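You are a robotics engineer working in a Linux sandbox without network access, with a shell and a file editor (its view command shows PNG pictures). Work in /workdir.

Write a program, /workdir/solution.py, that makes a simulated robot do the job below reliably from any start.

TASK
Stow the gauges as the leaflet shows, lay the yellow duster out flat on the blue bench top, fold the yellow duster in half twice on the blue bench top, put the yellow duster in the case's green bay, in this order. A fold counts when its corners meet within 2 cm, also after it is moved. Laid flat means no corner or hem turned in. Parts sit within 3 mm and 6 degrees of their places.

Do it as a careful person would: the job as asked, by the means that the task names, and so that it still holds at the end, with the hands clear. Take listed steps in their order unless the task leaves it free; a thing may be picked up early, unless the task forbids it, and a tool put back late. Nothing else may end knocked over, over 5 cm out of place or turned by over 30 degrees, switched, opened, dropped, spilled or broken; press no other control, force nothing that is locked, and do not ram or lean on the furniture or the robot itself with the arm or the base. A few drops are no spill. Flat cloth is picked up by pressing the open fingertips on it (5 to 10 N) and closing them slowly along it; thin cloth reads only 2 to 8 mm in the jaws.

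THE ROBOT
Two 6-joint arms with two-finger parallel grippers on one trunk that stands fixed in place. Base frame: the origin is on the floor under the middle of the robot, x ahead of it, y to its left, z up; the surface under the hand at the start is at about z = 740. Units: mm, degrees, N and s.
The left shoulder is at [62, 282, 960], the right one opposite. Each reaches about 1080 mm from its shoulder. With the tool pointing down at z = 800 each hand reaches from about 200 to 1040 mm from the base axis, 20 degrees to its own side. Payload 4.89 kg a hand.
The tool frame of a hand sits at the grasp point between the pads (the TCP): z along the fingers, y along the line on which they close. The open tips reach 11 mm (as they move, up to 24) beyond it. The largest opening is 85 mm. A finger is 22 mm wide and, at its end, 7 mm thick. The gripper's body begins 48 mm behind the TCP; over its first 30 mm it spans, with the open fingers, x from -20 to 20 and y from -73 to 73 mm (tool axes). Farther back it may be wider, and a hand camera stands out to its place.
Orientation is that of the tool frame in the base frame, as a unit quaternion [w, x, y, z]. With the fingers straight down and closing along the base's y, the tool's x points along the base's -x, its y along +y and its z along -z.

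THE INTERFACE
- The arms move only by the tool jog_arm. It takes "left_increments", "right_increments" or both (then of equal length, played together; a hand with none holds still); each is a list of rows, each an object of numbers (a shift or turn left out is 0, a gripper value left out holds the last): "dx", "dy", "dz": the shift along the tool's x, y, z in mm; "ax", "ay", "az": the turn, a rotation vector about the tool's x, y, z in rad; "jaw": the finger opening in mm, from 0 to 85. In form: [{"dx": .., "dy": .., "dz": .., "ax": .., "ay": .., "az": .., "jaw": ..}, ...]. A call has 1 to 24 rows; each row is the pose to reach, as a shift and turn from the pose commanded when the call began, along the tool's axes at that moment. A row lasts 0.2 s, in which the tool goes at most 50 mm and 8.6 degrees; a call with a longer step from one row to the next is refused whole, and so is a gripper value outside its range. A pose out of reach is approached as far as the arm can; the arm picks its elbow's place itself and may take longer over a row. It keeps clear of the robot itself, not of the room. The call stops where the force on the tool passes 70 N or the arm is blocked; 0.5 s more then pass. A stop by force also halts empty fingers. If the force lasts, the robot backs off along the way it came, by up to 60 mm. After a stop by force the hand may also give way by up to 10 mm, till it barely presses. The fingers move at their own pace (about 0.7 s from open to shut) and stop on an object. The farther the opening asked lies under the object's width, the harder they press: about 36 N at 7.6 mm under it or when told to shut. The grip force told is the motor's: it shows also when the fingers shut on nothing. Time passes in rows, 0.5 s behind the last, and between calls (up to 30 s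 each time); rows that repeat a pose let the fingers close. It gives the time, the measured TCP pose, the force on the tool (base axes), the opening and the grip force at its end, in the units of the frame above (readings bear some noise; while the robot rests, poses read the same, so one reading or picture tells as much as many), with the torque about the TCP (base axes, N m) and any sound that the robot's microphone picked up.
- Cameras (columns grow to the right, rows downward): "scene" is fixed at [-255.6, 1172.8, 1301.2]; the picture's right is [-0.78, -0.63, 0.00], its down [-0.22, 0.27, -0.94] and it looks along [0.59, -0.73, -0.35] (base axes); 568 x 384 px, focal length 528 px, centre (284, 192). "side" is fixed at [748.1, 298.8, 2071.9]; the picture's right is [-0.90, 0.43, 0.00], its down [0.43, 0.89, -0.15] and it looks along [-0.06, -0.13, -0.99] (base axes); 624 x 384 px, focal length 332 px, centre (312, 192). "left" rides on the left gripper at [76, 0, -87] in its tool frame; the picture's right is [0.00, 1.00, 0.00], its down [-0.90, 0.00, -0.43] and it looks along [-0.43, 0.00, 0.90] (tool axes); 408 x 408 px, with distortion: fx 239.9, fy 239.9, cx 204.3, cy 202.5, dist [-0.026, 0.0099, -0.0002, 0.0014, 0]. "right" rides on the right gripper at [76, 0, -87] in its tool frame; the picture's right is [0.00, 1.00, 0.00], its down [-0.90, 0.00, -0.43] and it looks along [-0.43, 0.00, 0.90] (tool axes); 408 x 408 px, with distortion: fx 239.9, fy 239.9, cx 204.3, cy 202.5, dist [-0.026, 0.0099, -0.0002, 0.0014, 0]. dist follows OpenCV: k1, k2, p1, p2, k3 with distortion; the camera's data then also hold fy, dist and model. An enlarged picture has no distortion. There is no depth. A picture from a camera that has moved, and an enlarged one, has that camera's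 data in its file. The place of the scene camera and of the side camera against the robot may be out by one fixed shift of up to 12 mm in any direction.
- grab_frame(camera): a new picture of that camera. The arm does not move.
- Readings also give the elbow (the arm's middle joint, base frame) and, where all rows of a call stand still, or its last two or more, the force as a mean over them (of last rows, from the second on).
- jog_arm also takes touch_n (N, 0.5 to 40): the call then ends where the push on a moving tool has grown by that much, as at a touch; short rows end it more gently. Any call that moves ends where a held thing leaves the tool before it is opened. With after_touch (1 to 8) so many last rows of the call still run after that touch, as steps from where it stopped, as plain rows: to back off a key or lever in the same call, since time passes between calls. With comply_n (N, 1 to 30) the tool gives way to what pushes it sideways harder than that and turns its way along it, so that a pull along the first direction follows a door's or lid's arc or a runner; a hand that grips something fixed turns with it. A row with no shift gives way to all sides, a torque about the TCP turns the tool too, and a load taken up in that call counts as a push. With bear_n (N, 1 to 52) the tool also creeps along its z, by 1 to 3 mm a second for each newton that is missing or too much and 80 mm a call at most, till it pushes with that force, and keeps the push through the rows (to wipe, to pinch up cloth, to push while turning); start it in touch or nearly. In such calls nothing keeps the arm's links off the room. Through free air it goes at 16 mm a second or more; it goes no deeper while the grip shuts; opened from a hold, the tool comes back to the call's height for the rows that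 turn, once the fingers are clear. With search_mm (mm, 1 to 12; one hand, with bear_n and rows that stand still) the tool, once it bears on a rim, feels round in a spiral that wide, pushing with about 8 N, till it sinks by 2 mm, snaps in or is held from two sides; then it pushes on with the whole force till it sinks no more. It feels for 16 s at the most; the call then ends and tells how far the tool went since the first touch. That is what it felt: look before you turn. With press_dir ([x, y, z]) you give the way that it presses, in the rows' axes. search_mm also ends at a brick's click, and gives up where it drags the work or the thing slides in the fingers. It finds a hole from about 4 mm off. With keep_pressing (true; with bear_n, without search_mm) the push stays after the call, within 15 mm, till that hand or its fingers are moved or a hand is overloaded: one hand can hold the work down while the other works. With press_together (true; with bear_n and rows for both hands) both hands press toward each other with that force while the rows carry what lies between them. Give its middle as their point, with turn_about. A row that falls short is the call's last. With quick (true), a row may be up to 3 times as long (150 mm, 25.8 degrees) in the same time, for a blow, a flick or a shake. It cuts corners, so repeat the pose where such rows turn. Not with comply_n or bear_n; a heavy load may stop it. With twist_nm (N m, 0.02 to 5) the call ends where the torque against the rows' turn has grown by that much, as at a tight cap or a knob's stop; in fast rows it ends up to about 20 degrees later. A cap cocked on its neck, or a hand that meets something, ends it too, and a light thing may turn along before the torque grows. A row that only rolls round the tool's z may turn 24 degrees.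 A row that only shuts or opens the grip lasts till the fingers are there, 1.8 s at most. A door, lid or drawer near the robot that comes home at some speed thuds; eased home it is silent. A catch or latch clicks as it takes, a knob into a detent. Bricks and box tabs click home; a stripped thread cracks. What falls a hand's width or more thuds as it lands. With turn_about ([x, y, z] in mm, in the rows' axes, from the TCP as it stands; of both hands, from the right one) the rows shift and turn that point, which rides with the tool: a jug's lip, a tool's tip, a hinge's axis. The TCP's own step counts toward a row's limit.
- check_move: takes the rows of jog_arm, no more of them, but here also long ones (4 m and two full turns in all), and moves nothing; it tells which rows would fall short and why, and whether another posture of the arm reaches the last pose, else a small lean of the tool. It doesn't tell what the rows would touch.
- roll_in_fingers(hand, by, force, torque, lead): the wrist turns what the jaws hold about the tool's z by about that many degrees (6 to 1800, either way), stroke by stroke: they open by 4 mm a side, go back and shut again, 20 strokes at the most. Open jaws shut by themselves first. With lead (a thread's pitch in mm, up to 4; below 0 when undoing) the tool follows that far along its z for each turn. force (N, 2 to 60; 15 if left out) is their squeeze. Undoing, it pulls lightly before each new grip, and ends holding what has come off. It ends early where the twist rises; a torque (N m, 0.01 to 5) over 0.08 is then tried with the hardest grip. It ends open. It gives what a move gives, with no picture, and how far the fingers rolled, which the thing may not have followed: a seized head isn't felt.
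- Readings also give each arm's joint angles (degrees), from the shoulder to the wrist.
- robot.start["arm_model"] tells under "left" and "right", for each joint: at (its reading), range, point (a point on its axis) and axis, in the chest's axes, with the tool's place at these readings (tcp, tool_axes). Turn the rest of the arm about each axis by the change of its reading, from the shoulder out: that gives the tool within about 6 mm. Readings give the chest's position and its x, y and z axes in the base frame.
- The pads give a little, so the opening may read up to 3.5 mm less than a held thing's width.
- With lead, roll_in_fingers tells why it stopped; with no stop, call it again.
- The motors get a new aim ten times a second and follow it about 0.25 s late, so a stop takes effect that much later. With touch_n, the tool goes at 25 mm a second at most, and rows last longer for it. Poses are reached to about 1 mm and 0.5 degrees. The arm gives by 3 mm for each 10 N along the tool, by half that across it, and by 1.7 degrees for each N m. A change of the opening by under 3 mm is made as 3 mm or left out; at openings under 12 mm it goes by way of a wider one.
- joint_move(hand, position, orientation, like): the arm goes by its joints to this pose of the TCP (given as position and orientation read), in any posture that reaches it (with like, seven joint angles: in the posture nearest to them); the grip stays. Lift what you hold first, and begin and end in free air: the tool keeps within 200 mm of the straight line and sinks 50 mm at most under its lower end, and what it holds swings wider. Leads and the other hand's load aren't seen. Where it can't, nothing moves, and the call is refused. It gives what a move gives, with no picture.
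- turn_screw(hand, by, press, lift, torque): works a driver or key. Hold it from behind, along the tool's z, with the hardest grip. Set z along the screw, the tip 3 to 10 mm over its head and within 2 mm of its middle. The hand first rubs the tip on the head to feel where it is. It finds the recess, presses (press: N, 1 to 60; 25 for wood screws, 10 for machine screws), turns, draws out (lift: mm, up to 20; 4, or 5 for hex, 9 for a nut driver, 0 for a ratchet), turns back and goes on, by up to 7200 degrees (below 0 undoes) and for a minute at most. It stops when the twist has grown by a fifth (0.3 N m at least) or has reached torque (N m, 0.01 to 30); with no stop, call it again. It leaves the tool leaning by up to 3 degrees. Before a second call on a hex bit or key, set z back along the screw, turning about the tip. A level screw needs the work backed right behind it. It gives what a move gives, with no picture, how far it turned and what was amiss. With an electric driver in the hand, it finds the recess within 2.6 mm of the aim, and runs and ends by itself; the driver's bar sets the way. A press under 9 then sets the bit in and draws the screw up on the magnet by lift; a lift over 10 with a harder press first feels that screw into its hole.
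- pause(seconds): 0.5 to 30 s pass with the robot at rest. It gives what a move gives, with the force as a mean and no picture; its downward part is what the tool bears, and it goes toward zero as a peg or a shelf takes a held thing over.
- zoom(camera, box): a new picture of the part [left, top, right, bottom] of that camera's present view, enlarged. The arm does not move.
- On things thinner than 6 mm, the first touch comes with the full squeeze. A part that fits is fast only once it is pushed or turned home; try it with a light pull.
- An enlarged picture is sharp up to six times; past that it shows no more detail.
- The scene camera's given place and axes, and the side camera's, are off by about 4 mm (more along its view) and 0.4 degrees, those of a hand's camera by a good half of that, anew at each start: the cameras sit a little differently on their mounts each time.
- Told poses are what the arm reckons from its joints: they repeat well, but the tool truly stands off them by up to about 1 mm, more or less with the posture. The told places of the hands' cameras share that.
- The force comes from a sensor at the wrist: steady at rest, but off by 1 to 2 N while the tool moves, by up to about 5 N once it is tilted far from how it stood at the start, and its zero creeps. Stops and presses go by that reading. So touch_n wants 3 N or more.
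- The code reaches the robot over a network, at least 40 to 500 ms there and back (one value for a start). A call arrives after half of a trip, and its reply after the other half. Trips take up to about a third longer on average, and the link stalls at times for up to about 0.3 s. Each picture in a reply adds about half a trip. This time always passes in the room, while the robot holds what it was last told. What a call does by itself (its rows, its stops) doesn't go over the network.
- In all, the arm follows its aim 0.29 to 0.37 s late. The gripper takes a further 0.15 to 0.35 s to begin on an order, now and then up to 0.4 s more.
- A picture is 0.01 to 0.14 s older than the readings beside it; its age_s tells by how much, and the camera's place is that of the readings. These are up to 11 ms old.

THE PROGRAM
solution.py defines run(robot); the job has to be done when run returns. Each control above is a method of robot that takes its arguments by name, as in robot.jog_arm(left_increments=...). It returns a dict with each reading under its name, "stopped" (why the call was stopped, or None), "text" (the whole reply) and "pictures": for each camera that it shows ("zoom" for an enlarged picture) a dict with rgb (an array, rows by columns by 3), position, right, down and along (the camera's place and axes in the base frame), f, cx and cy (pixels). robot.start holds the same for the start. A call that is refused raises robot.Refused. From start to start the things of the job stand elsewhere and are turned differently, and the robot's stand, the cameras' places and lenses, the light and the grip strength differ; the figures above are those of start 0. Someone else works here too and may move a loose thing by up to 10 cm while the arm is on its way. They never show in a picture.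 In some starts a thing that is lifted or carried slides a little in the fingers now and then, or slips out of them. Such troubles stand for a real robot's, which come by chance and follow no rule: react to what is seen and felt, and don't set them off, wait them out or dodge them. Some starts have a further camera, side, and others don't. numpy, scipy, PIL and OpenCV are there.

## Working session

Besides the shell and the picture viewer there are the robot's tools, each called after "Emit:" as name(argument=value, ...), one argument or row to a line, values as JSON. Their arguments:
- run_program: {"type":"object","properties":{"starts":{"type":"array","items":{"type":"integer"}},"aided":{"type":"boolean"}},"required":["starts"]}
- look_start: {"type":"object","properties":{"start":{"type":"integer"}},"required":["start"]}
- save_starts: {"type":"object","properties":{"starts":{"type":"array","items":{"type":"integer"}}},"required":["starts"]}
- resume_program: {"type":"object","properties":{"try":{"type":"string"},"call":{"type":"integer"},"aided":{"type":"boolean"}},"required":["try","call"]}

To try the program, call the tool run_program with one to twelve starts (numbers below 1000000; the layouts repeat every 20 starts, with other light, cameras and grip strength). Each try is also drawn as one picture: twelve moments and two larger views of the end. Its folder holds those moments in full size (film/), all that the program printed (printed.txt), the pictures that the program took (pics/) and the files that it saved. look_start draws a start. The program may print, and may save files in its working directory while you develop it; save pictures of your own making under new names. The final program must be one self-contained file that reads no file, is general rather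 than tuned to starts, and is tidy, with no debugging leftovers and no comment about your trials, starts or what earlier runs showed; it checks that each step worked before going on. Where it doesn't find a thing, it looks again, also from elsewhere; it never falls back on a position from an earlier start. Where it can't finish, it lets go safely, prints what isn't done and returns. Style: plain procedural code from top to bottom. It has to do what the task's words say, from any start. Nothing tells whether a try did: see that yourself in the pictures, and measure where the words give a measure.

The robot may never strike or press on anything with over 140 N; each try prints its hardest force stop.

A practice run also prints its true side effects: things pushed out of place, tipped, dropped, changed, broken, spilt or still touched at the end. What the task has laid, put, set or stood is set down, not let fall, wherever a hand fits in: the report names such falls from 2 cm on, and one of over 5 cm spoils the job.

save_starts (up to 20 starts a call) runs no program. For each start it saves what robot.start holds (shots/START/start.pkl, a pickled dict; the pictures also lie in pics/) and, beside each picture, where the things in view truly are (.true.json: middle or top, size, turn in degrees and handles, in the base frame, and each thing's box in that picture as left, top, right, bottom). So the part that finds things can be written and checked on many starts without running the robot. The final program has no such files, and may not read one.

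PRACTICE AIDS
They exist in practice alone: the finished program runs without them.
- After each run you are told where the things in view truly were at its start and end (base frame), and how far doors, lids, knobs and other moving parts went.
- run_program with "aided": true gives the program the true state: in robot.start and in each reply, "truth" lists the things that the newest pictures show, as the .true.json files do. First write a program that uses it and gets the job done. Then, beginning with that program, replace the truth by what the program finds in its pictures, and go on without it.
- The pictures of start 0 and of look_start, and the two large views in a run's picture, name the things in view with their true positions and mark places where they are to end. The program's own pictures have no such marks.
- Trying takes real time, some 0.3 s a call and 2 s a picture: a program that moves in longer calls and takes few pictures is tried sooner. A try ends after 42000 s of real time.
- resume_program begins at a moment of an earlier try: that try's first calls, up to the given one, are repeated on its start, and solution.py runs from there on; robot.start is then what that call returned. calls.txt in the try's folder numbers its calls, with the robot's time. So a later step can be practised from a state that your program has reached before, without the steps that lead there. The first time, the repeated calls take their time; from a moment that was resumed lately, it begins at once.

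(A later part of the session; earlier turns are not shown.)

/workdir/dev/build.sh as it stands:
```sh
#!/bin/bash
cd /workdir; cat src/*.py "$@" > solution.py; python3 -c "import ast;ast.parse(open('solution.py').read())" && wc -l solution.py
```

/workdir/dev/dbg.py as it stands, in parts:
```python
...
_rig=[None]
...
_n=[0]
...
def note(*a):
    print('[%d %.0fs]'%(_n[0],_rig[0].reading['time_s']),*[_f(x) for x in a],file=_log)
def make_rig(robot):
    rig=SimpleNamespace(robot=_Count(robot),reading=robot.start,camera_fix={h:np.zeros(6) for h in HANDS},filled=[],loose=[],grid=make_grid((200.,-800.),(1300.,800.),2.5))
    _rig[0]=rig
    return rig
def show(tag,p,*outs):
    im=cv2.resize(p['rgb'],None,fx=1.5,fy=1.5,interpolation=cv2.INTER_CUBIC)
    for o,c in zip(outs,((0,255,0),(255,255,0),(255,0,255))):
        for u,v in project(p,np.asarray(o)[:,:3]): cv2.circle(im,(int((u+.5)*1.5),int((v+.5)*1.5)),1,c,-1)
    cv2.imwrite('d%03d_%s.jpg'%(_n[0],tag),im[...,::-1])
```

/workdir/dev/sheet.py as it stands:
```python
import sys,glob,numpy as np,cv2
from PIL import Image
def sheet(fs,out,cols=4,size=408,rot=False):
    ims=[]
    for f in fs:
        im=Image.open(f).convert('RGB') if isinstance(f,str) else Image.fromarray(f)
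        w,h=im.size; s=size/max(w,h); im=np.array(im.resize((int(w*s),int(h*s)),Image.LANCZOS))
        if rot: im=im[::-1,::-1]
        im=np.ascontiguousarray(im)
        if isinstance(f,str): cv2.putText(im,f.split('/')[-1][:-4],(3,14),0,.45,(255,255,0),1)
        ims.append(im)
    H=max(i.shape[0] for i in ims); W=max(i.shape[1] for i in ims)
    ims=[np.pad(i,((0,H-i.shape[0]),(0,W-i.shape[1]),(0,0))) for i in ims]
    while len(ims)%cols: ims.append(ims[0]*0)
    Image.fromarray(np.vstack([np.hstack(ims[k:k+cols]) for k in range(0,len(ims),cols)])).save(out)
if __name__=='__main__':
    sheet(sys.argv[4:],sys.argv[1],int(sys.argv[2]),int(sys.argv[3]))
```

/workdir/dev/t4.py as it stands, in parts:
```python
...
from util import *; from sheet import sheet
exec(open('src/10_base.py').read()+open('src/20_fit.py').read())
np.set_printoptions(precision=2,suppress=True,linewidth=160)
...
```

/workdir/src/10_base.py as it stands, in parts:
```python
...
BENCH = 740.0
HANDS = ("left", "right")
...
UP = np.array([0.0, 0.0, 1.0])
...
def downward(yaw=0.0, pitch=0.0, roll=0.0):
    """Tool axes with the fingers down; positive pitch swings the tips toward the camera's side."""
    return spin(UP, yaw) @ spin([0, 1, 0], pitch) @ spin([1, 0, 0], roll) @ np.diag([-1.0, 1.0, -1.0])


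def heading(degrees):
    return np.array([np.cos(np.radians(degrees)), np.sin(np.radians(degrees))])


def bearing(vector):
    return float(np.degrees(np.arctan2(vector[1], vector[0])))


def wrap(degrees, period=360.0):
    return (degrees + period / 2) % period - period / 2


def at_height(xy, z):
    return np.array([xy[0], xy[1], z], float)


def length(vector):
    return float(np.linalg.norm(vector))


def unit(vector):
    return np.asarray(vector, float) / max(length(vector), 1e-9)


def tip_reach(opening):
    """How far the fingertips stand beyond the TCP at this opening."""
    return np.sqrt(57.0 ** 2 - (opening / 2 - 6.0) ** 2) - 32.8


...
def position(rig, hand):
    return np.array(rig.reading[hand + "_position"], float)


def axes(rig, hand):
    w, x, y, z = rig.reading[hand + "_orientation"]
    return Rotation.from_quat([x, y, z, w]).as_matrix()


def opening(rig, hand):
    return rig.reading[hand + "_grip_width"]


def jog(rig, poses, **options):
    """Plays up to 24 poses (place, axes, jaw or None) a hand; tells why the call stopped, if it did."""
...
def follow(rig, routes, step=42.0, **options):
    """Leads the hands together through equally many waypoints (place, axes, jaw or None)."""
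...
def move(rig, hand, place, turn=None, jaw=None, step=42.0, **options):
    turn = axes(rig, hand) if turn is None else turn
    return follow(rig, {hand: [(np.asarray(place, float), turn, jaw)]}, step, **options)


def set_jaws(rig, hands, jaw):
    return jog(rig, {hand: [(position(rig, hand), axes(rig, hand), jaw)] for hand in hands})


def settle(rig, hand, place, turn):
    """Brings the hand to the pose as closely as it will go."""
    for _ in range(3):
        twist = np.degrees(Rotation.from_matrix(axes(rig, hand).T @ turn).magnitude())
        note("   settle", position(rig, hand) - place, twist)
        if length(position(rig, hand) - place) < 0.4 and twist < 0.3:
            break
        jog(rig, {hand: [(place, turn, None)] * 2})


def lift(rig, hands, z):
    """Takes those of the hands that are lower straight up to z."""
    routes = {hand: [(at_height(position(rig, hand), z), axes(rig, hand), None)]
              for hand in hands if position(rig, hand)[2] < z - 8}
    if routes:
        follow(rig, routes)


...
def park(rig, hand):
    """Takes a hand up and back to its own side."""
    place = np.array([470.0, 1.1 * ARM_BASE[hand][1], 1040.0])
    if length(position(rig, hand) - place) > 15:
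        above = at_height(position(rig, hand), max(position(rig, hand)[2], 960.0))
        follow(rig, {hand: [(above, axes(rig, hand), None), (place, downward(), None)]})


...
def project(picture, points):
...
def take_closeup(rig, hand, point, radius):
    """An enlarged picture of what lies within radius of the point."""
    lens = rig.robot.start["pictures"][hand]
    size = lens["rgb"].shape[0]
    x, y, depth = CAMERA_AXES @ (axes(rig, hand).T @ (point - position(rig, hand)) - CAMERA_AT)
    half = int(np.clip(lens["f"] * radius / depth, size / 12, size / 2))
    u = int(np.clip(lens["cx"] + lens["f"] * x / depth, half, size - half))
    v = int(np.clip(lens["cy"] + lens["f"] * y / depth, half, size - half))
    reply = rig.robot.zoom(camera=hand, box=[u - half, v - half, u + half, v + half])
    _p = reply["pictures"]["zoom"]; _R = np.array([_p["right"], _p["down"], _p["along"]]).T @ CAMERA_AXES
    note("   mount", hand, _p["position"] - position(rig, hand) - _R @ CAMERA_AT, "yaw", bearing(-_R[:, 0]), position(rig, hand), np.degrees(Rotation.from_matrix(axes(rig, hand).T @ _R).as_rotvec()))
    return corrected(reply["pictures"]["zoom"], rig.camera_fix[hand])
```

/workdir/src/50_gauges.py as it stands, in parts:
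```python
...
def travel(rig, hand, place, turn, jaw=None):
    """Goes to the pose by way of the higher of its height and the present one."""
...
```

```bash
cd /workdir && python3 - <<'E'
import re
s=open('src/10_base.py').read()
s=s.replace('''    lens = rig.robot.start["pictures"][hand]
''','''    lens = rig.lenses[hand]
''')
s=re.sub(r'    _p = reply\["pictures"\].*\n    note\("   mount".*\n','',s)
s=s.replace('''        note("   settle", position(rig, hand) - place, twist)
''','')
open('src/10_base.py','w').write(s)
s=open('dev/dbg.py').read()
s=s.replace('''    _rig[0]=rig
''','''    _rig[0]=rig
    P=robot.start.get("pictures") or {}
    rig.lenses={h:(P[h] if h in P else rig.robot.grab_frame(camera=h)["pictures"][h]) for h in HANDS}
    rig.scene=P["scene"] if "scene" in P else rig.robot.grab_frame(camera="scene")["pictures"]["scene"]
    if "left_position" not in rig.reading: rig.reading=rig.robot.pause(seconds=0.5)
''')
s+='''
def duster_truth(reply):
    for t in reply.get('truth') or []:
        if 'duster' in t['name']: return t
def snap(tag,centre,radius=300):
    rig=_rig[0]; p=rig.scene; c=np.asarray(centre,float)
    u,v=project(p,c); h=p['f']*radius/((c-p['position'])@p['along'])
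    H,W=p['rgb'].shape[:2]; hw=int(min(h*1.3,W/2)); hh=int(min(h*.88,H/2))
    u=int(np.clip(u,hw,W-hw)); v=int(np.clip(v,hh,H-hh))
    r=rig.robot.zoom(camera='scene',box=[u-hw,v-hh,u+hw,v+hh])
    cv2.imwrite('d%03d_%s.jpg'%(_n[0],tag),r['pictures']['zoom']['rgb'][...,::-1])
    t=duster_truth(r)
    if t: note('TRUTH',tag,{k:v for k,v in t.items() if k not in('name','box','corners')})
    return t
def handsnap(tag,hand,radius=45):
    rig=_rig[0]
    p=take_closeup(rig,hand,position(rig,hand)+axes(rig,hand)[:,2]*20,radius)
    cv2.imwrite('d%03d_%s.jpg'%(_n[0],tag),p['rgb'][...,::-1])
'''
open('dev/dbg.py','w').write(s)
E
cat > dev/c1.py <<'E'
def pinch(rig,hand,xy,yaw,span=40.,force=7.):
    turn=downward(yaw)
    travel(rig,hand,at_height(xy,BENCH+tip_reach(span)+40),turn,span)
    move(rig,hand,at_height(xy,BENCH+tip_reach(span)+8),turn,step=15)
    move(rig,hand,at_height(xy,BENCH+tip_reach(span)-6),turn,step=2.5,touch_n=4.)
    note('touch',hand,position(rig,hand),position(rig,hand)[2]-tip_reach(span)-BENCH,rig.reading[hand+'_ft_force'],rig.reading['stopped'])
    handsnap('down',hand)
    p=position(rig,hand)
    jog(rig,{hand:[(p,turn,w) for w in [span,span]+list(np.arange(span-4,-0.1,-4))+[0,0]]},bear_n=force)
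    note('shut',hand,position(rig,hand),opening(rig,hand),rig.reading[hand+'_grasp_force'],rig.reading[hand+'_ft_force'],rig.reading['stopped'])
    handsnap('shut',hand)
    move(rig,hand,position(rig,hand)+25*UP,turn,step=10)
    note('up',hand,opening(rig,hand),rig.reading[hand+'_ft_force'])
    handsnap('up',hand)
def run(robot):
    rig=make_rig(robot)
    t=snap('start',(450,290,760))
    C=np.array(t['own_corners'])[:,:2]
    mid=np.array(t['centre'])[:2]
    b=unit(mid-C[2])
    pinch(rig,'right',C[2]+25*b,wrap(bearing(b)-90,180))
    b=unit(mid-C[3])
    pinch(rig,'left',C[3]+28*b,-90)
    snap('pinched',(450,290,760))
    l,r=position(rig,'left'),position(rig,'right')
    follow(rig,{'left':[(at_height(l,900),axes(rig,'left'),None),(np.array([700,265,1110.]),downward(-90),None)],
                'right':[(at_height(r,900),axes(rig,'right'),None),(np.array([700,15,1110.]),downward(45),None)]},30)
    note('hang',opening(rig,'left'),opening(rig,'right'),rig.reading['left_ft_force'],rig.reading['right_ft_force'])
    snap('hang',(700,140,950))
    for d in (5,10,15):
        follow(rig,{'left':[(np.array([700,265+d,1110.]),downward(-90),None)],'right':[(np.array([700,15-d,1110.]),downward(45),None)]},30)
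        note('stretch',d,opening(rig,'left'),opening(rig,'right'),rig.reading['left_ft_force'],rig.reading['right_ft_force'])
        if abs(rig.reading['left_ft_force'][1])>3: break
    snap('hang2',(700,140,950))
    yl,yr=position(rig,'left')[1],position(rig,'right')[1]
    for path,tag in ((((700,1050),(640,970),(560,890)),'half'),(((480,810),(420,775),(390,768)),'laid')):
        follow(rig,{'left':[(np.array([x,yl,z]),downward(-90),None) for x,z in path],'right':[(np.array([x,yr,z]),downward(45),None) for x,z in path]},25)
        snap(tag,(550,140,800))
    set_jaws(rig,HANDS,30)
    lift(rig,HANDS,900)
    snap('free',(550,140,760),220)
    park(rig,'right')
    move(rig,'left',np.array([580,140,1020.]),downward(),85)
    p=take_closeup(rig,'left',np.array([550,140,740.]),240); show('top',p)
E
dev/build.sh dev/dbg.py dev/c1.py
```

```text
1023 solution.py
```

Emit:
resume_program(
  try="008_start42",
  call=207,
  aided=true,
)

```text
start 42: the program ran to its end; ended at 490 s after 37 calls; force stops 0; side effects: none; picture: runs/009_start42/film.png
truly, at the start (base frame, mm): small setting ring middle [357.0, -471.0, 748.0], turned 126.0 degrees; small master plug middle [652.0, -37.0, 762.0], turned -32.0 degrees; middle setting ring middle [677.0, -417.0, 748.0], turned -143.0 degrees; middle master plug middle [782.0, 44.0, 762.0], turned 101.0 degrees; large setting ring middle [460.0, -417.0, 748.0], turned -4.0 degrees; large master plug middle [658.0, 90.0, 762.0], turned -133.0 degrees; small vee block middle [746.0, -66.0, 755.0], turned -91.0 degrees; small vee block middle [555.0, -51.0, 755.0], turned 112.0 degrees; cylinder square middle [484.0, -98.0, 763.0], turned 71.0 degrees; yellow duster middle [455.0, 289.0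, 756.0], its own corners [[487.0, 356.0, 741.0], [539.0, 242.0, 749.0], [470.0, 154.0, 741.0], [343.0, 365.0, 741.0]], 42% lying open; blue bench top top [650.0, -60.0, 740.0], turned -90.0 degrees; case's green bay top [443.0, -270.0, 750.0], turned -90.0 degrees; wooden case middle [515.0, -270.0, 757.0], turned -90.0 degrees
truly, at the end (base frame, mm): small setting ring middle [564.0, -202.0, 770.0], turned 125.0 degrees; small master plug middle [659.0, -205.0, 772.0], turned -31.0 degrees; middle setting ring middle [563.0, -262.0, 770.0], turned -145.0 degrees; middle master plug middle [659.0, -266.0, 772.0], turned 102.0 degrees; large setting ring middle [563.0, -328.0, 770.0], turned -5.0 degrees; large master plug middle [659.0, -329.0, 772.0], turned -134.0 degrees; small vee block middle [613.0, -232.0, 765.0], turned 90.0 degrees; small vee block middle [613.0, -300.0, 765.0], turned -91.0 degrees; cylinder square middle [612.0, -345.0, 773.0], turned 69.0 degrees; yellow duster middle [543.0, 261.0, 751.0], its own corners [[509.0, 292.0, 741.0], [729.0, 261.0, 741.0], [557.0, 272.0, 745.0], [405.0, 288.0, 741.0]], 51% lying open; blue bench top top [650.0, -60.0, 740.0], turned -90.0 degrees; case's green bay top [440.0, -266.0, 750.0], turned -90.0 degrees; wooden case middle [511.0, -266.0, 757.0], turned -90.0 degrees
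```

```bash
cd /workdir && cat runs/009_start42/log.txt | cut -c1-260; python3 dev/sheet.py v/a.png 5 380 runs/009_start42/d*.jpg
```

```text
[4 413s] TRUTH start {'centre': [455.0, 289.0, 756.0], 'top_z': 790.0, 'own_corners': [[487.0, 356.0, 741.0], [539.0, 242.0, 749.0], [470.0, 154.0, 741.0], [343.0, 365.0, 741.0]], 'lies_open': 0.42}
[7 424s] touch right [466.9 178.8 763.9] 1.45 [0.7, -0.2, 2.5] stopped in row 6 (right hand): the force on the tool changed by as much as 
[9 430s] shut right [467.9 179.4 765.6] 1.3 32.3 [1.4, 0.6, 6.5] None
[11 433s] up right 0.8 [0.8, -0.1, -0.2]
[15 441s] touch left [366.1 349.3 764.3] 1.85 [0.2, -0.2, 1.6] stopped in row 5 (left hand): the force on the tool changed by as much as w
[17 457s] shut left [366.1 349.2 765.7] 2.4 32.0 [0.7, -1.5, 15.6] None
[19 460s] up left 2.4 [-0.1, -0.3, 0.0]
[21 460s] TRUTH pinched {'centre': [453.0, 286.0, 757.0], 'top_z': 788.0, 'own_corners': [[487.0, 356.0, 741.0], [544.0, 244.0, 750.0], [466.0, 150.0, 741.0], [361.0, 356.0, 747.0]], 'lies_open': 0.41}
[22 465s] hang 2.4 0.0 [-0.2, -0.2, -0.3] [1.2, -0.5, 0.4]
[23 465s] TRUTH hang {'centre': [703.0, 200.0, 932.0], 'top_z': 1101.0, 'own_corners': [[726.0, 221.0, 860.0], [682.0, 188.0, 748.0], [676.0, 121.0, 870.0], [701.0, 271.0, 1068.0]], 'lies_open': 0.14}
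[24 467s] stretch 5 2.4 0.0 [-0.1, 0.0, -0.1] [1.2, 0.3, 0.1]
[25 468s] stretch 10 2.4 0.0 [0.0, -0.1, 0.0] [1.1, -0.1, 0.0]
[26 469s] stretch 15 2.4 0.0 [-0.2, -0.5, -0.2] [0.8, 0.1, 0.4]
[27 469s] TRUTH hang2 {'centre': [707.0, 257.0, 922.0], 'top_z': 1101.0, 'own_corners': [[691.0, 272.0, 858.0], [734.0, 221.0, 741.0], [691.0, 293.0, 849.0], [696.0, 288.0, 1068.0]], 'lies_open': 0.19}
[29 473s] TRUTH half {'centre': [657.0, 249.0, 779.0], 'top_z': 881.0, 'own_corners': [[652.0, 288.0, 742.0], [770.0, 208.0, 741.0], [625.0, 265.0, 769.0], [563.0, 288.0, 848.0]], 'lies_open': 0.3}
[31 477s] TRUTH laid {'centre': [541.0, 261.0, 751.0], 'top_z': 780.0, 'own_corners': [[509.0, 292.0, 741.0], [729.0, 261.0, 741.0], [556.0, 273.0, 745.0], [406.0, 288.0, 741.0]], 'lies_open': 0.51}
[34 481s] TRUTH free {'centre': [543.0, 261.0, 751.0], 'top_z': 779.0, 'own_corners': [[509.0, 292.0, 741.0], [729.0, 261.0, 741.0], [557.0, 272.0, 745.0], [405.0, 288.0, 741.0]], 'lies_open': 0.51}
```

View /workdir/v/a.png

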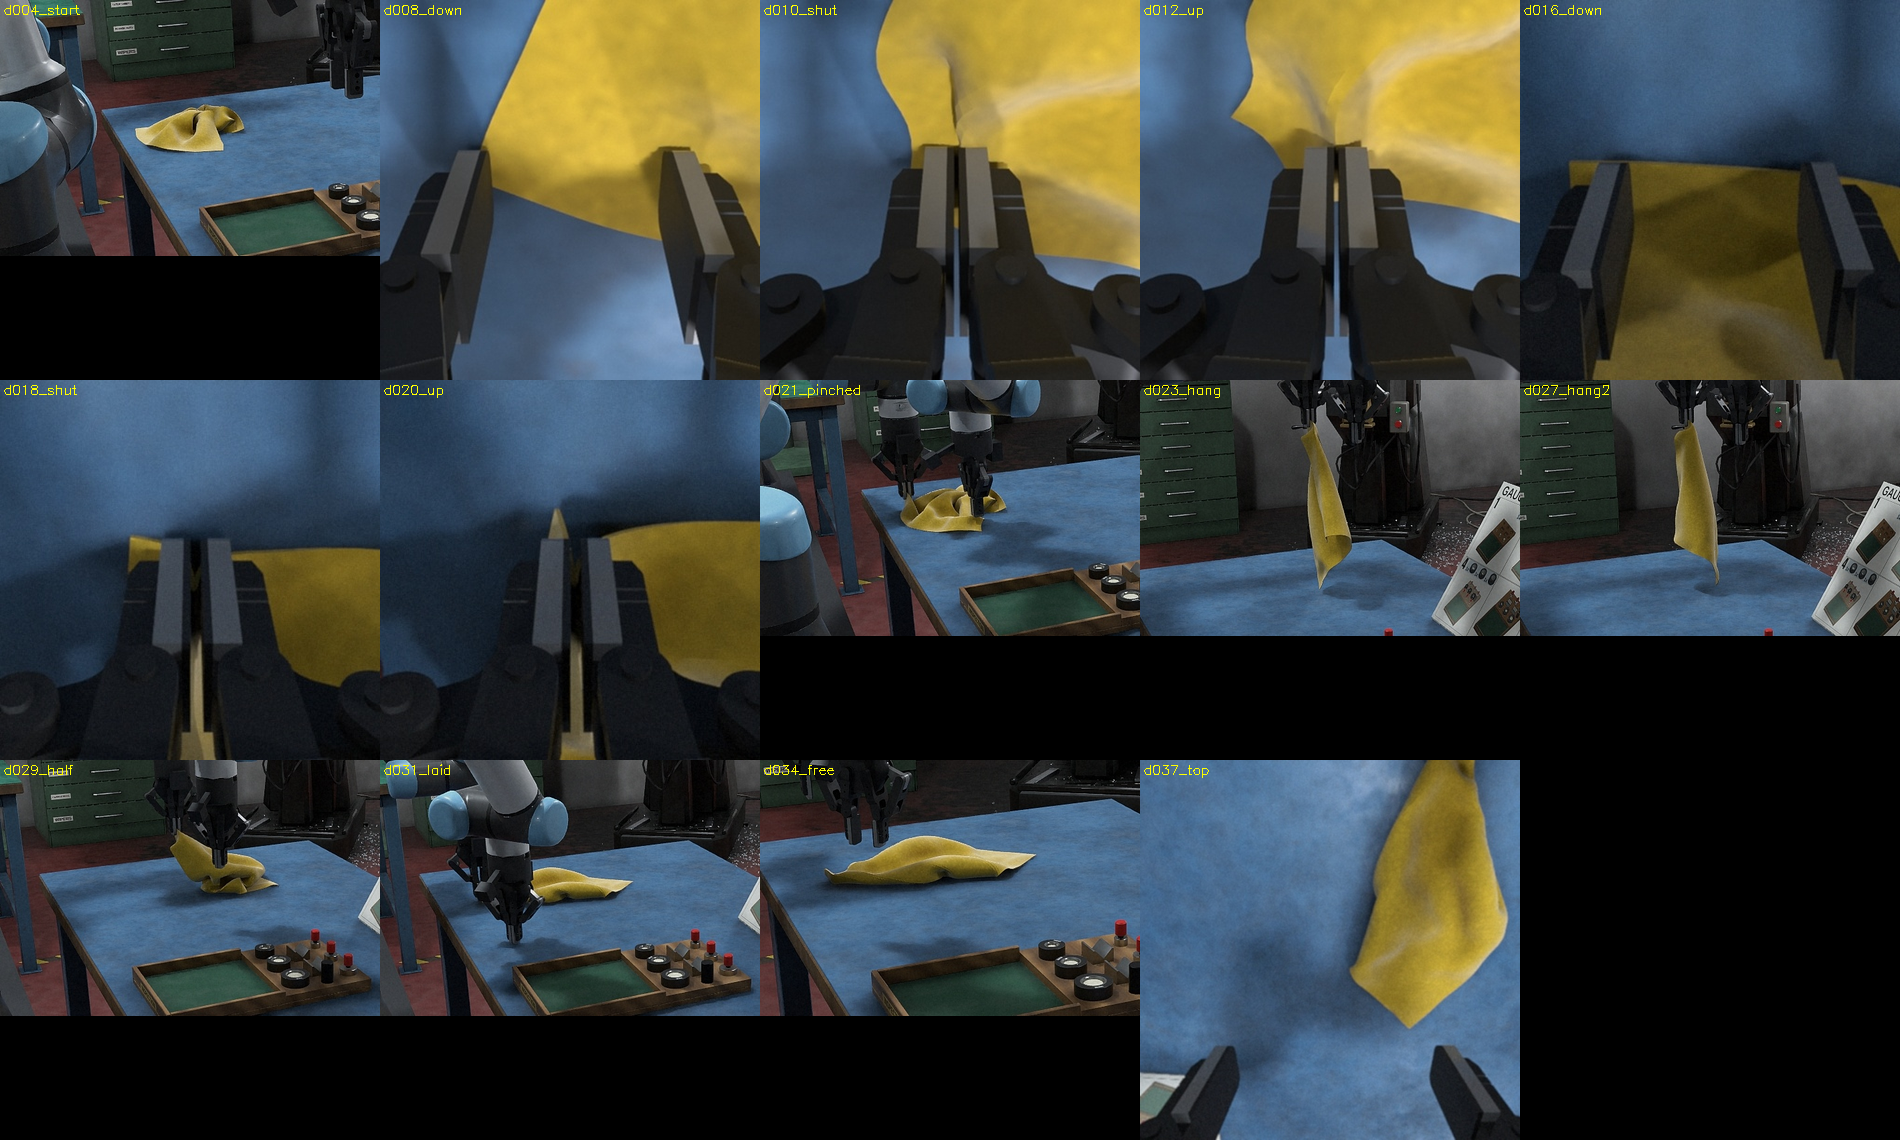

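```bash
cd /workdir && cat > dev/c_lib.py <<'E'
def pinch(rig,hand,xy,yaw,span=40.,force=7.,pics=True,up=25):
    turn=downward(yaw)
    travel(rig,hand,at_height(xy,BENCH+tip_reach(span)+50),turn,span)
    move(rig,hand,at_height(xy,BENCH+tip_reach(span)+10),turn,step=15)
    move(rig,hand,at_height(xy,BENCH+tip_reach(span)-6),turn,step=2.5,touch_n=4.)
    note('touch',hand,position(rig,hand),position(rig,hand)[2]-tip_reach(span)-BENCH,rig.reading[hand+'_ft_force'])
    if pics: handsnap('down',hand)
    p=position(rig,hand)
    jog(rig,{hand:[(p,turn,w) for w in [span,span]+list(np.arange(span-4,-0.1,-4))+[0,0]]},bear_n=force)
    note('shut',hand,position(rig,hand),opening(rig,hand),rig.reading[hand+'_ft_force'],rig.reading['stopped'])
    if up: move(rig,hand,position(rig,hand)+up*UP,turn,step=10)
    note('up',hand,opening(rig,hand),rig.reading[hand+'_ft_force'])
    if pics: handsnap('up',hand)
def both(rig,pts,step=25,**o):
    return follow(rig,{'left':[(np.array(p[0],float),p[2] if len(p)>2 else axes(rig,'left'),None) for p in pts],'right':[(np.array(p[1],float),p[3] if len(p)>2 else axes(rig,'right'),None) for p in pts]},step,**o)
def state(rig,tag):
    note(tag,opening(rig,'left'),opening(rig,'right'),rig.reading['left_ft_force'],rig.reading['right_ft_force'],length(position(rig,'left')-position(rig,'right')),rig.reading['stopped'])
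def top(rig,xy,r=240):
    lift(rig,HANDS,900)
    park(rig,'right')
    move(rig,'left',at_height(np.array(xy)+[30,0],1020.),downward(),85)
    p=take_closeup(rig,'left',at_height(xy,BENCH),r); show('top',p)
    return p
E
cat > dev/c1.py <<'E'
def hem_pinch(rig,hand,c,e,inward):
    e=unit(e); n=np.array([-e[1],e[0]]); n*=np.sign(n@inward)
    pinch(rig,hand,c+29*e+14*n,wrap(bearing(e)-90,180))
def run(robot):
    rig=make_rig(robot)
    t=snap('start',(450,290,760))
    C=np.array(t['own_corners'])[:,:2]
    mid=np.array(t['centre'])[:2]
    hem_pinch(rig,'right',C[2],heading(173),mid-C[2])
    hem_pinch(rig,'left',C[3],heading(-97),mid-C[3])
    snap('pinched',(450,290,760))
    l,r=position(rig,'left'),position(rig,'right')
    D=downward()
    both(rig,[(at_height(l,900),at_height(r,900),axes(rig,'left'),axes(rig,'right')),((700,225,1070),(700,55,1070),D,D)],30)
    state(rig,'hang')
    snap('hang',(700,140,950))
    both(rig,[((700,275,1070),(700,5,1070))],1.5,touch_n=3.)
    state(rig,'stretch')
    snap('hang2',(700,140,950))
    yl,yr=position(rig,'left')[1]-3,position(rig,'right')[1]+3
    for path,tag in ((((700,1030),(640,960),(560,890)),'half'),(((480,810),(420,775),(390,768)),'laid')):
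        both(rig,[((x,yl,z),(x,yr,z)) for x,z in path])
        state(rig,tag)
        snap(tag,(550,140,800))
    set_jaws(rig,HANDS,40)
    lift(rig,HANDS,900)
    snap('free',(550,140,760),220)
    top(rig,(520,140))
E
dev/build.sh dev/dbg.py dev/c_lib.py dev/c1.py
```

```text
1030 solution.py
```

Emit:
resume_program(
  try="008_start42",
  call=207,
  aided=true,
)

```text
start 42: the program ran to its end; ended at 483 s after 33 calls; force stops 0; side effects: none; picture: runs/010_start42/film.png
truly, at the start (base frame, mm): small setting ring middle [357.0, -471.0, 748.0], turned 126.0 degrees; small master plug middle [652.0, -37.0, 762.0], turned -32.0 degrees; middle setting ring middle [677.0, -417.0, 748.0], turned -143.0 degrees; middle master plug middle [782.0, 44.0, 762.0], turned 101.0 degrees; large setting ring middle [460.0, -417.0, 748.0], turned -4.0 degrees; large master plug middle [658.0, 90.0, 762.0], turned -133.0 degrees; small vee block middle [746.0, -66.0, 755.0], turned -91.0 degrees; small vee block middle [555.0, -51.0, 755.0], turned 112.0 degrees; cylinder square middle [484.0, -98.0, 763.0], turned 71.0 degrees; yellow duster middle [455.0, 289.0, 756.0], its own corners [[487.0, 356.0, 741.0], [539.0, 242.0, 749.0], [470.0, 154.0, 741.0], [343.0, 365.0, 741.0]], 42% lying open; blue bench top top [650.0, -60.0, 740.0], turned -90.0 degrees; case's green bay top [443.0, -270.0, 750.0], turned -90.0 degrees; wooden case middle [515.0, -270.0, 757.0], turned -90.0 degrees
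truly, at the end (base frame, mm): small setting ring middle [564.0, -202.0, 770.0], turned 125.0 degrees; small master plug middle [659.0, -205.0, 772.0], turned -31.0 degrees; middle setting ring middle [563.0, -262.0, 770.0], turned -145.0 degrees; middle master plug middle [659.0, -266.0, 772.0], turned 102.0 degrees; large setting ring middle [563.0, -328.0, 770.0], turned -5.0 degrees; large master plug middle [659.0, -329.0, 772.0], turned -134.0 degrees; small vee block middle [613.0, -232.0, 765.0], turned 90.0 degrees; small vee block middle [613.0, -300.0, 765.0], turned -91.0 degrees; cylinder square middle [612.0, -345.0, 773.0], turned 69.0 degrees; yellow duster middle [508.0, 141.0, 744.0], its own corners [[627.0, 225.0, 741.0], [655.0, 11.0, 741.0], [370.0, 2.0, 741.0], [360.0, 256.0, 741.0]], 90% lying open; blue bench top top [650.0, -60.0, 740.0], turned -90.0 degrees; case's green bay top [440.0, -266.0, 750.0], turned -90.0 degrees; wooden case middle [511.0, -266.0, 757.0], turned -90.0 degrees
```

```bash
cd /workdir && cat > dev/last.sh <<'E'
#!/bin/bash
cd /workdir; d=$(ls -d runs/* | tail -1); echo $d; cut -c1-${W:-230} $d/log.txt; python3 dev/sheet.py v/a.png ${1:-5} ${2:-340} $d/d*.jpg; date
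E
chmod +x dev/last.sh; dev/last.sh
```

```text
runs/010_start42
[4 413s] TRUTH start {'centre': [455.0, 289.0, 756.0], 'top_z': 790.0, 'own_corners': [[487.0, 356.0, 741.0], [539.0, 242.0, 749.0], [470.0, 154.0, 741.0], [343.0, 365.0, 741.0]], 'lies_open': 0.42}
[7 424s] touch right [443.2 171.4 763.8] 1.35 [0.9, -0.3, 2.0]
[9 431s] shut right [443.7 172.1 765.5] 1.9 [1.3, 0.4, 7.2] None
[10 432s] up right 1.9 [0.9, 0.0, -0.2]
[14 440s] touch left [353.8 334.5 764.4] 1.95 [0.1, -0.2, 0.6]
[16 452s] shut left [353.5 334.3 765.5] 2.4 [-1.3, -0.4, 14.9] None
[17 454s] up left 2.4 [-0.4, 0.2, -0.4]
[19 454s] TRUTH pinched {'centre': [454.0, 289.0, 760.0], 'top_z': 789.0, 'own_corners': [[487.0, 356.0, 741.0], [541.0, 243.0, 750.0], [441.0, 152.0, 763.0], [326.0, 346.0, 765.0]], 'lies_open': 0.35}
[20 460s] hang 2.4 1.9 [-0.6, -0.3, 0.0] [1.2, -0.2, -0.2] 170.8 None
[21 460s] TRUTH hang {'centre': [728.0, 149.0, 949.0], 'top_z': 1064.0, 'own_corners': [[686.0, 267.0, 849.0], [753.0, 36.0, 803.0], [680.0, 55.0, 1045.0], [671.0, 234.0, 1045.0]], 'lies_open': 0.19}
[22 464s] stretch 2.4 1.9 [0.4, -1.7, 0.1] [0.9, 1.6, -0.2] 201.0 stopped in row 14 (right hand): the force on the tool changed by as much as
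[23 464s] TRUTH hang2 {'centre': [727.0, 152.0, 952.0], 'top_z': 1063.0, 'own_corners': [[687.0, 287.0, 849.0], [737.0, 39.0, 801.0], [679.0, 39.0, 1045.0], [671.0, 249.0, 1045.0]], 'lies_open': 0.2}
[24 468s] half 2.4 1.9 [0.2, 0.0, 0.4] [1.5, -0.3, 0.5] 195.7 None
[25 468s] TRUTH half {'centre': [617.0, 151.0, 794.0], 'top_z': 883.0, 'own_corners': [[667.0, 220.0, 741.0], [736.0, 43.0, 741.0], [540.0, 42.0, 865.0], [531.0, 246.0, 865.0]], 'lies_open': 0.5}
[26 471s] laid 2.4 1.9 [-0.1, -0.2, 0.1] [1.3, -0.3, 0.8] 195.1 None
[27 471s] TRUTH laid {'centre': [508.0, 141.0, 745.0], 'top_z': 766.0, 'own_corners': [[627.0, 225.0, 741.0], [651.0, 9.0, 741.0], [371.0, 42.0, 743.0], [362.0, 245.0, 743.0]], 'lies_open': 0.84}
[30 476s] TRUTH free {'centre': [508.0, 141.0, 744.0], 'top_z': 765.0, 'own_corners': [[627.0, 225.0, 741.0], [655.0, 11.0, 741.0], [370.0, 2.0, 741.0], [360.0, 256.0, 741.0]], 'lies_open': 0.9}
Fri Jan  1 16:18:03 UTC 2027
```

View /workdir/v/a.png

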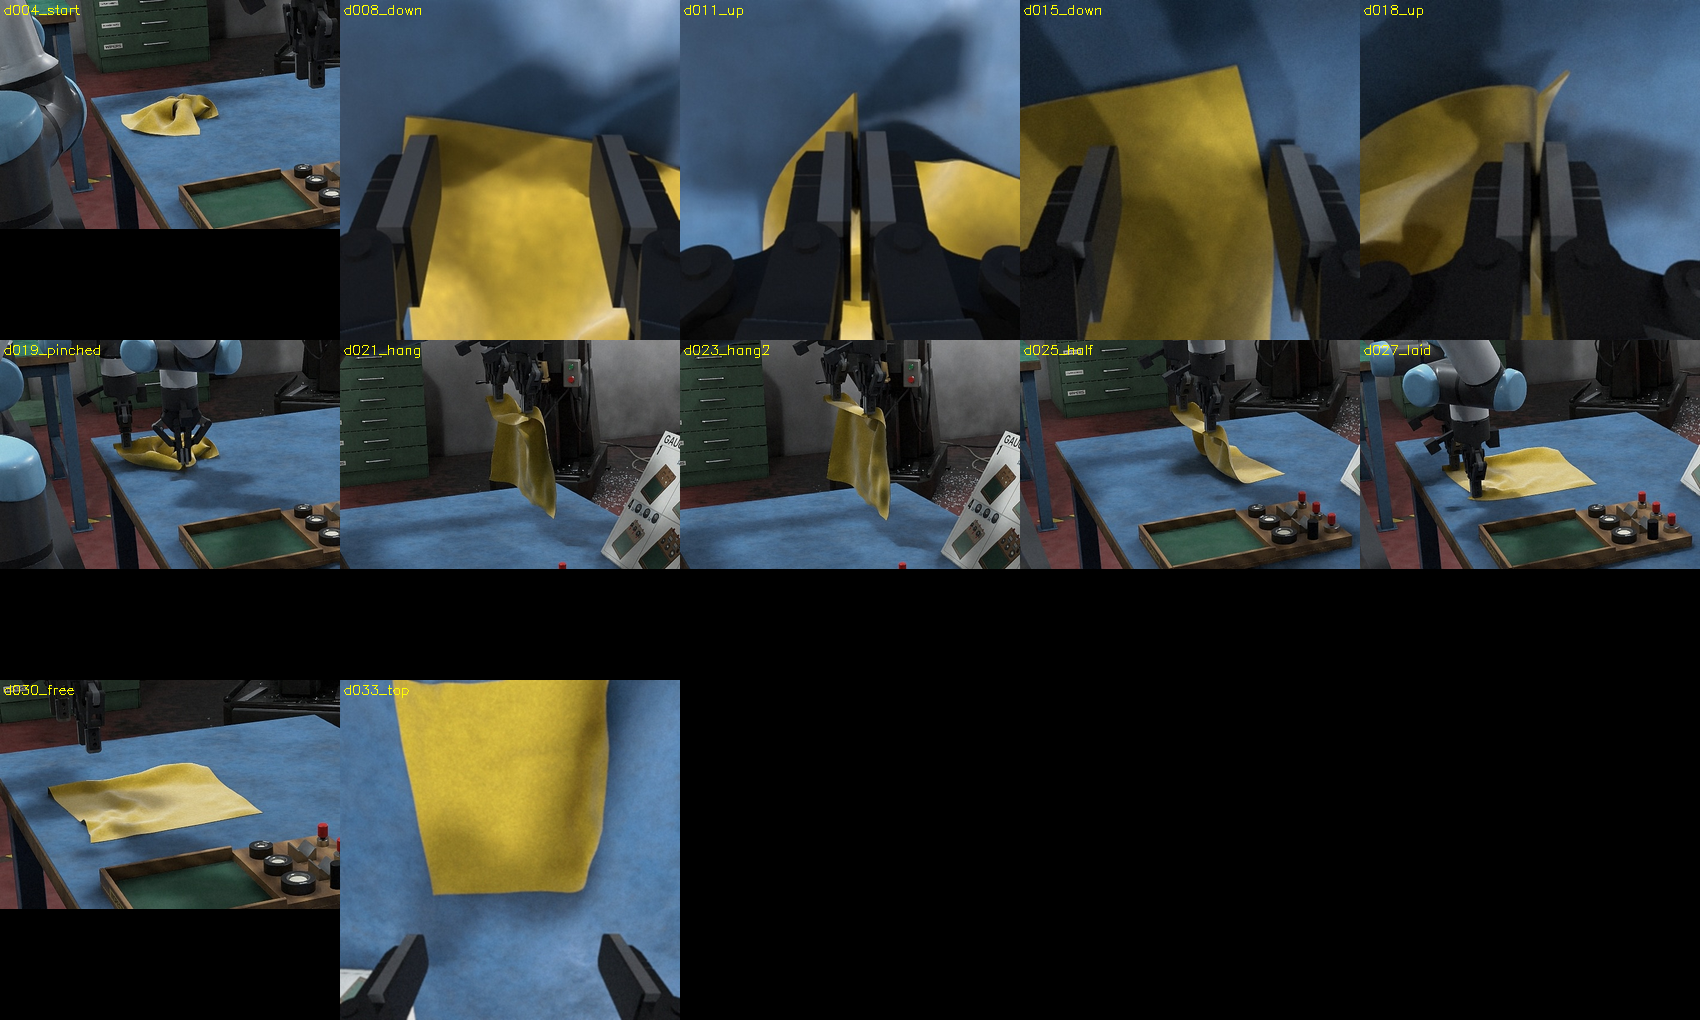

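```bash
cd /workdir && python3 dev/sheet.py v/a.png 2 700 runs/010_start42/d021_hang.jpg runs/010_start42/d023_hang2.jpg runs/010_start42/d025_half.jpg runs/010_start42/d030_free.jpg
```

```text
(no output)
```

View /workdir/v/a.png

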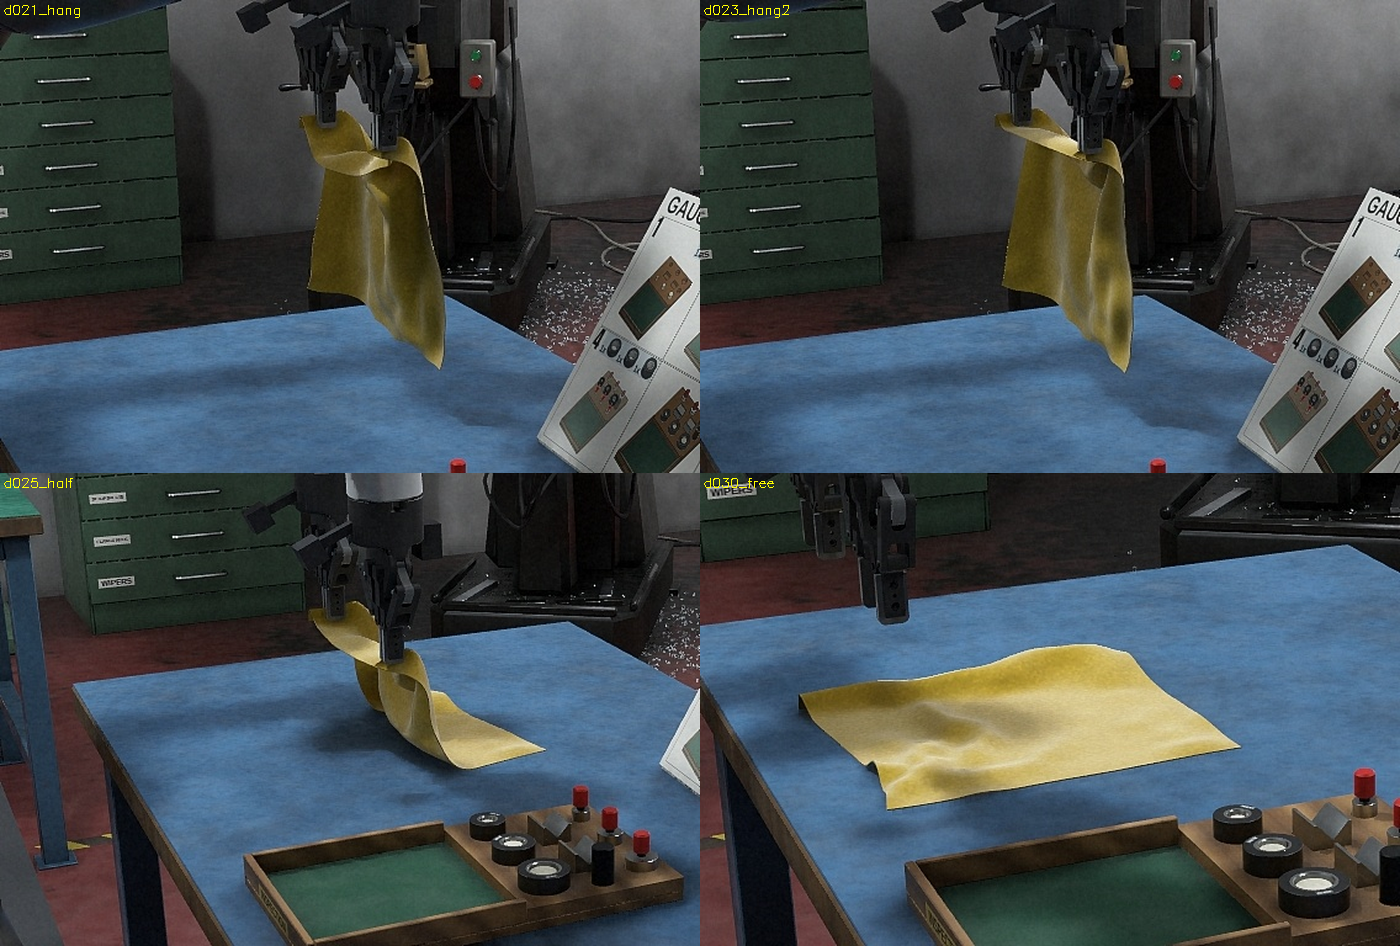

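```bash
cd /workdir && sed -n '205,235p' runs/010_start42/calls.txt | tr '\n' ';'; cat > dev/c1.py <<'E'
def run(robot):
    rig=make_rig(robot)
    D=downward()
    yl,yr=position(rig,'left')[1]-2,position(rig,'right')[1]+2
    def go(pts,step=25,R=None,**o):
        R=D if R is None else R
        return both(rig,[((x,yl,z),(x,yr,z),R,R) for x,z in pts],step,**o)
    go([(600,1100)])
    rig.reading=rig.robot.pause(seconds=5)
    snap('wait',(600,140,950),200)
    go([(600,1150),(600,1100)]*3,100,quick=True); state(rig,'shake')
    rig.reading=rig.robot.pause(seconds=2)
    snap('shakez',(600,140,950),200)
    go([(640,1100),(560,1100)]*3+[(600,1100)],42); state(rig,'shake')
    snap('shakex0',(600,140,950),200)
    rig.reading=rig.robot.pause(seconds=2)
    snap('shakex',(600,140,950),200)
    go([(600,1080)],25,downward(0,45)); state(rig,'tilt')
    rig.reading=rig.robot.pause(seconds=2)
    snap('tilt45',(600,140,950),200)
    go([(550,1080)],25,downward(0,75)); state(rig,'tilt')
    rig.reading=rig.robot.pause(seconds=2)
    snap('tilt75',(600,140,950),200)
E
dev/build.sh dev/dbg.py dev/c_lib.py dev/c1.py
```

```text
205 408.5 s jog_arm;206 410.3 s jog_arm;207 413.3 s jog_arm;208 413.8 s grab_frame;209 414.3 s grab_frame;210 414.8 s grab_frame;211 415.3 s zoom;212 420.1 s jog_arm;213 421.8 s jog_arm;214 423.8 s jog_arm;215 424.2 s zoom;216 430.9 s jog_arm;217 432.5 s jog_arm;218 432.9 s zoom;219 435.9 s jog_arm;220 437.6 s jog_arm;221 439.6 s jog_arm;222 440.0 s zoom;223 452.4 s jog_arm;224 454.1 s jog_arm;225 454.5 s zoom;226 455.0 s zoom;227 460.0 s jog_arm;228 460.4 s zoom;229 464.1 s jog_arm;230 464.4 s zoom;231 467.8 s jog_arm;232 468.1 s zoom;233 471.3 s jog_arm;234 471.7 s zoom;235 473.7 s jog_arm;1025 solution.py
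```

Emit:
resume_program(
  try="010_start42",
  call=229,
  aided=true,
)

```text
start 42: the program ran to its end; ended at 498 s after 19 calls; force stops 0; side effects: gc duster is still touched; picture: runs/011_start42/film.png
truly, at the start (base frame, mm): small setting ring middle [357.0, -471.0, 748.0], turned 126.0 degrees; small master plug middle [652.0, -37.0, 762.0], turned -32.0 degrees; middle setting ring middle [677.0, -417.0, 748.0], turned -143.0 degrees; middle master plug middle [782.0, 44.0, 762.0], turned 101.0 degrees; large setting ring middle [460.0, -417.0, 748.0], turned -4.0 degrees; large master plug middle [658.0, 90.0, 762.0], turned -133.0 degrees; small vee block middle [746.0, -66.0, 755.0], turned -91.0 degrees; small vee block middle [555.0, -51.0, 755.0], turned 112.0 degrees; cylinder square middle [484.0, -98.0, 763.0], turned 71.0 degrees; yellow duster middle [455.0, 289.0, 756.0], its own corners [[487.0, 356.0, 741.0], [539.0, 242.0, 749.0], [470.0, 154.0, 741.0], [343.0, 365.0, 741.0]], 42% lying open; blue bench top top [650.0, -60.0, 740.0], turned -90.0 degrees; case's green bay top [443.0, -270.0, 750.0], turned -90.0 degrees; wooden case middle [515.0, -270.0, 757.0], turned -90.0 degrees
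truly, at the end (base frame, mm): small setting ring middle [564.0, -202.0, 770.0], turned 125.0 degrees; small master plug middle [659.0, -205.0, 772.0], turned -31.0 degrees; middle setting ring middle [563.0, -262.0, 770.0], turned -145.0 degrees; middle master plug middle [659.0, -266.0, 772.0], turned 102.0 degrees; large setting ring middle [563.0, -328.0, 770.0], turned -5.0 degrees; large master plug middle [659.0, -329.0, 772.0], turned -134.0 degrees; small vee block middle [613.0, -232.0, 765.0], turned 90.0 degrees; small vee block middle [613.0, -300.0, 765.0], turned -91.0 degrees; cylinder square middle [612.0, -345.0, 773.0], turned 69.0 degrees; yellow duster middle [602.0, 149.0, 953.0], its own corners [[581.0, 289.0, 842.0], [610.0, 31.0, 800.0], [567.0, 40.0, 1075.0], [554.0, 247.0, 1085.0]], 18% lying open; blue bench top top [650.0, -60.0, 740.0], turned -90.0 degrees; case's green bay top [440.0, -266.0, 750.0], turned -90.0 degrees
```

```bash
cd /workdir && dev/last.sh 3 500
```

```text
runs/011_start42
[6 474s] TRUTH wait {'centre': [627.0, 151.0, 982.0], 'top_z': 1093.0, 'own_corners': [[582.0, 281.0, 879.0], [635.0, 38.0, 831.0], [581.0, 41.0, 1075.0], [571.0, 246.0, 1075.0]], 'lies_open': 0.2}
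[7 476s] shake 2.4 1.9 [0.3, -0.1, -0.3] [1.2, -0.1, 0.4] 196.1 None
[9 479s] TRUTH shakez {'centre': [627.0, 152.0, 981.0], 'top_z': 1093.0, 'own_corners': [[581.0, 280.0, 879.0], [634.0, 39.0, 831.0], [580.0, 41.0, 1075.0], [571.0, 246.0, 1075.0]], 'lies_open': 0.21}
[10 483s] shake 2.4 1.9 [-0.3, 0.1, 0.0] [0.8, 0.2, 0.0] 196.5 None
[11 483s] TRUTH shakex0 {'centre': [641.0, 149.0, 982.0], 'top_z': 1092.0, 'own_corners': [[583.0, 257.0, 876.0], [697.0, 38.0, 839.0], [580.0, 41.0, 1075.0], [572.0, 246.0, 1074.0]], 'lies_open': 0.28}
[13 486s] TRUTH shakex {'centre': [630.0, 150.0, 981.0], 'top_z': 1092.0, 'own_corners': [[579.0, 277.0, 878.0], [639.0, 35.0, 830.0], [580.0, 41.0, 1075.0], [572.0, 246.0, 1074.0]], 'lies_open': 0.21}
[14 489s] tilt 2.4 1.9 [-0.4, -1.2, 1.4] [1.0, -0.9, -1.0] 197.1 None
[16 492s] TRUTH tilt45 {'centre': [609.0, 150.0, 954.0], 'top_z': 1093.0, 'own_corners': [[585.0, 289.0, 846.0], [611.0, 33.0, 801.0], [568.0, 41.0, 1075.0], [563.0, 247.0, 1081.0]], 'lies_open': 0.2}
[17 494s] tilt 2.4 1.9 [0.1, -1.2, 1.6] [0.9, -0.8, -1.3] 197.18 None
[19 497s] TRUTH tilt75 {'centre': [602.0, 149.0, 953.0], 'top_z': 1095.0, 'own_corners': [[581.0, 289.0, 842.0], [610.0, 31.0, 800.0], [567.0, 40.0, 1075.0], [554.0, 247.0, 1085.0]], 'lies_open': 0.18}
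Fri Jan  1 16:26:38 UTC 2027
```

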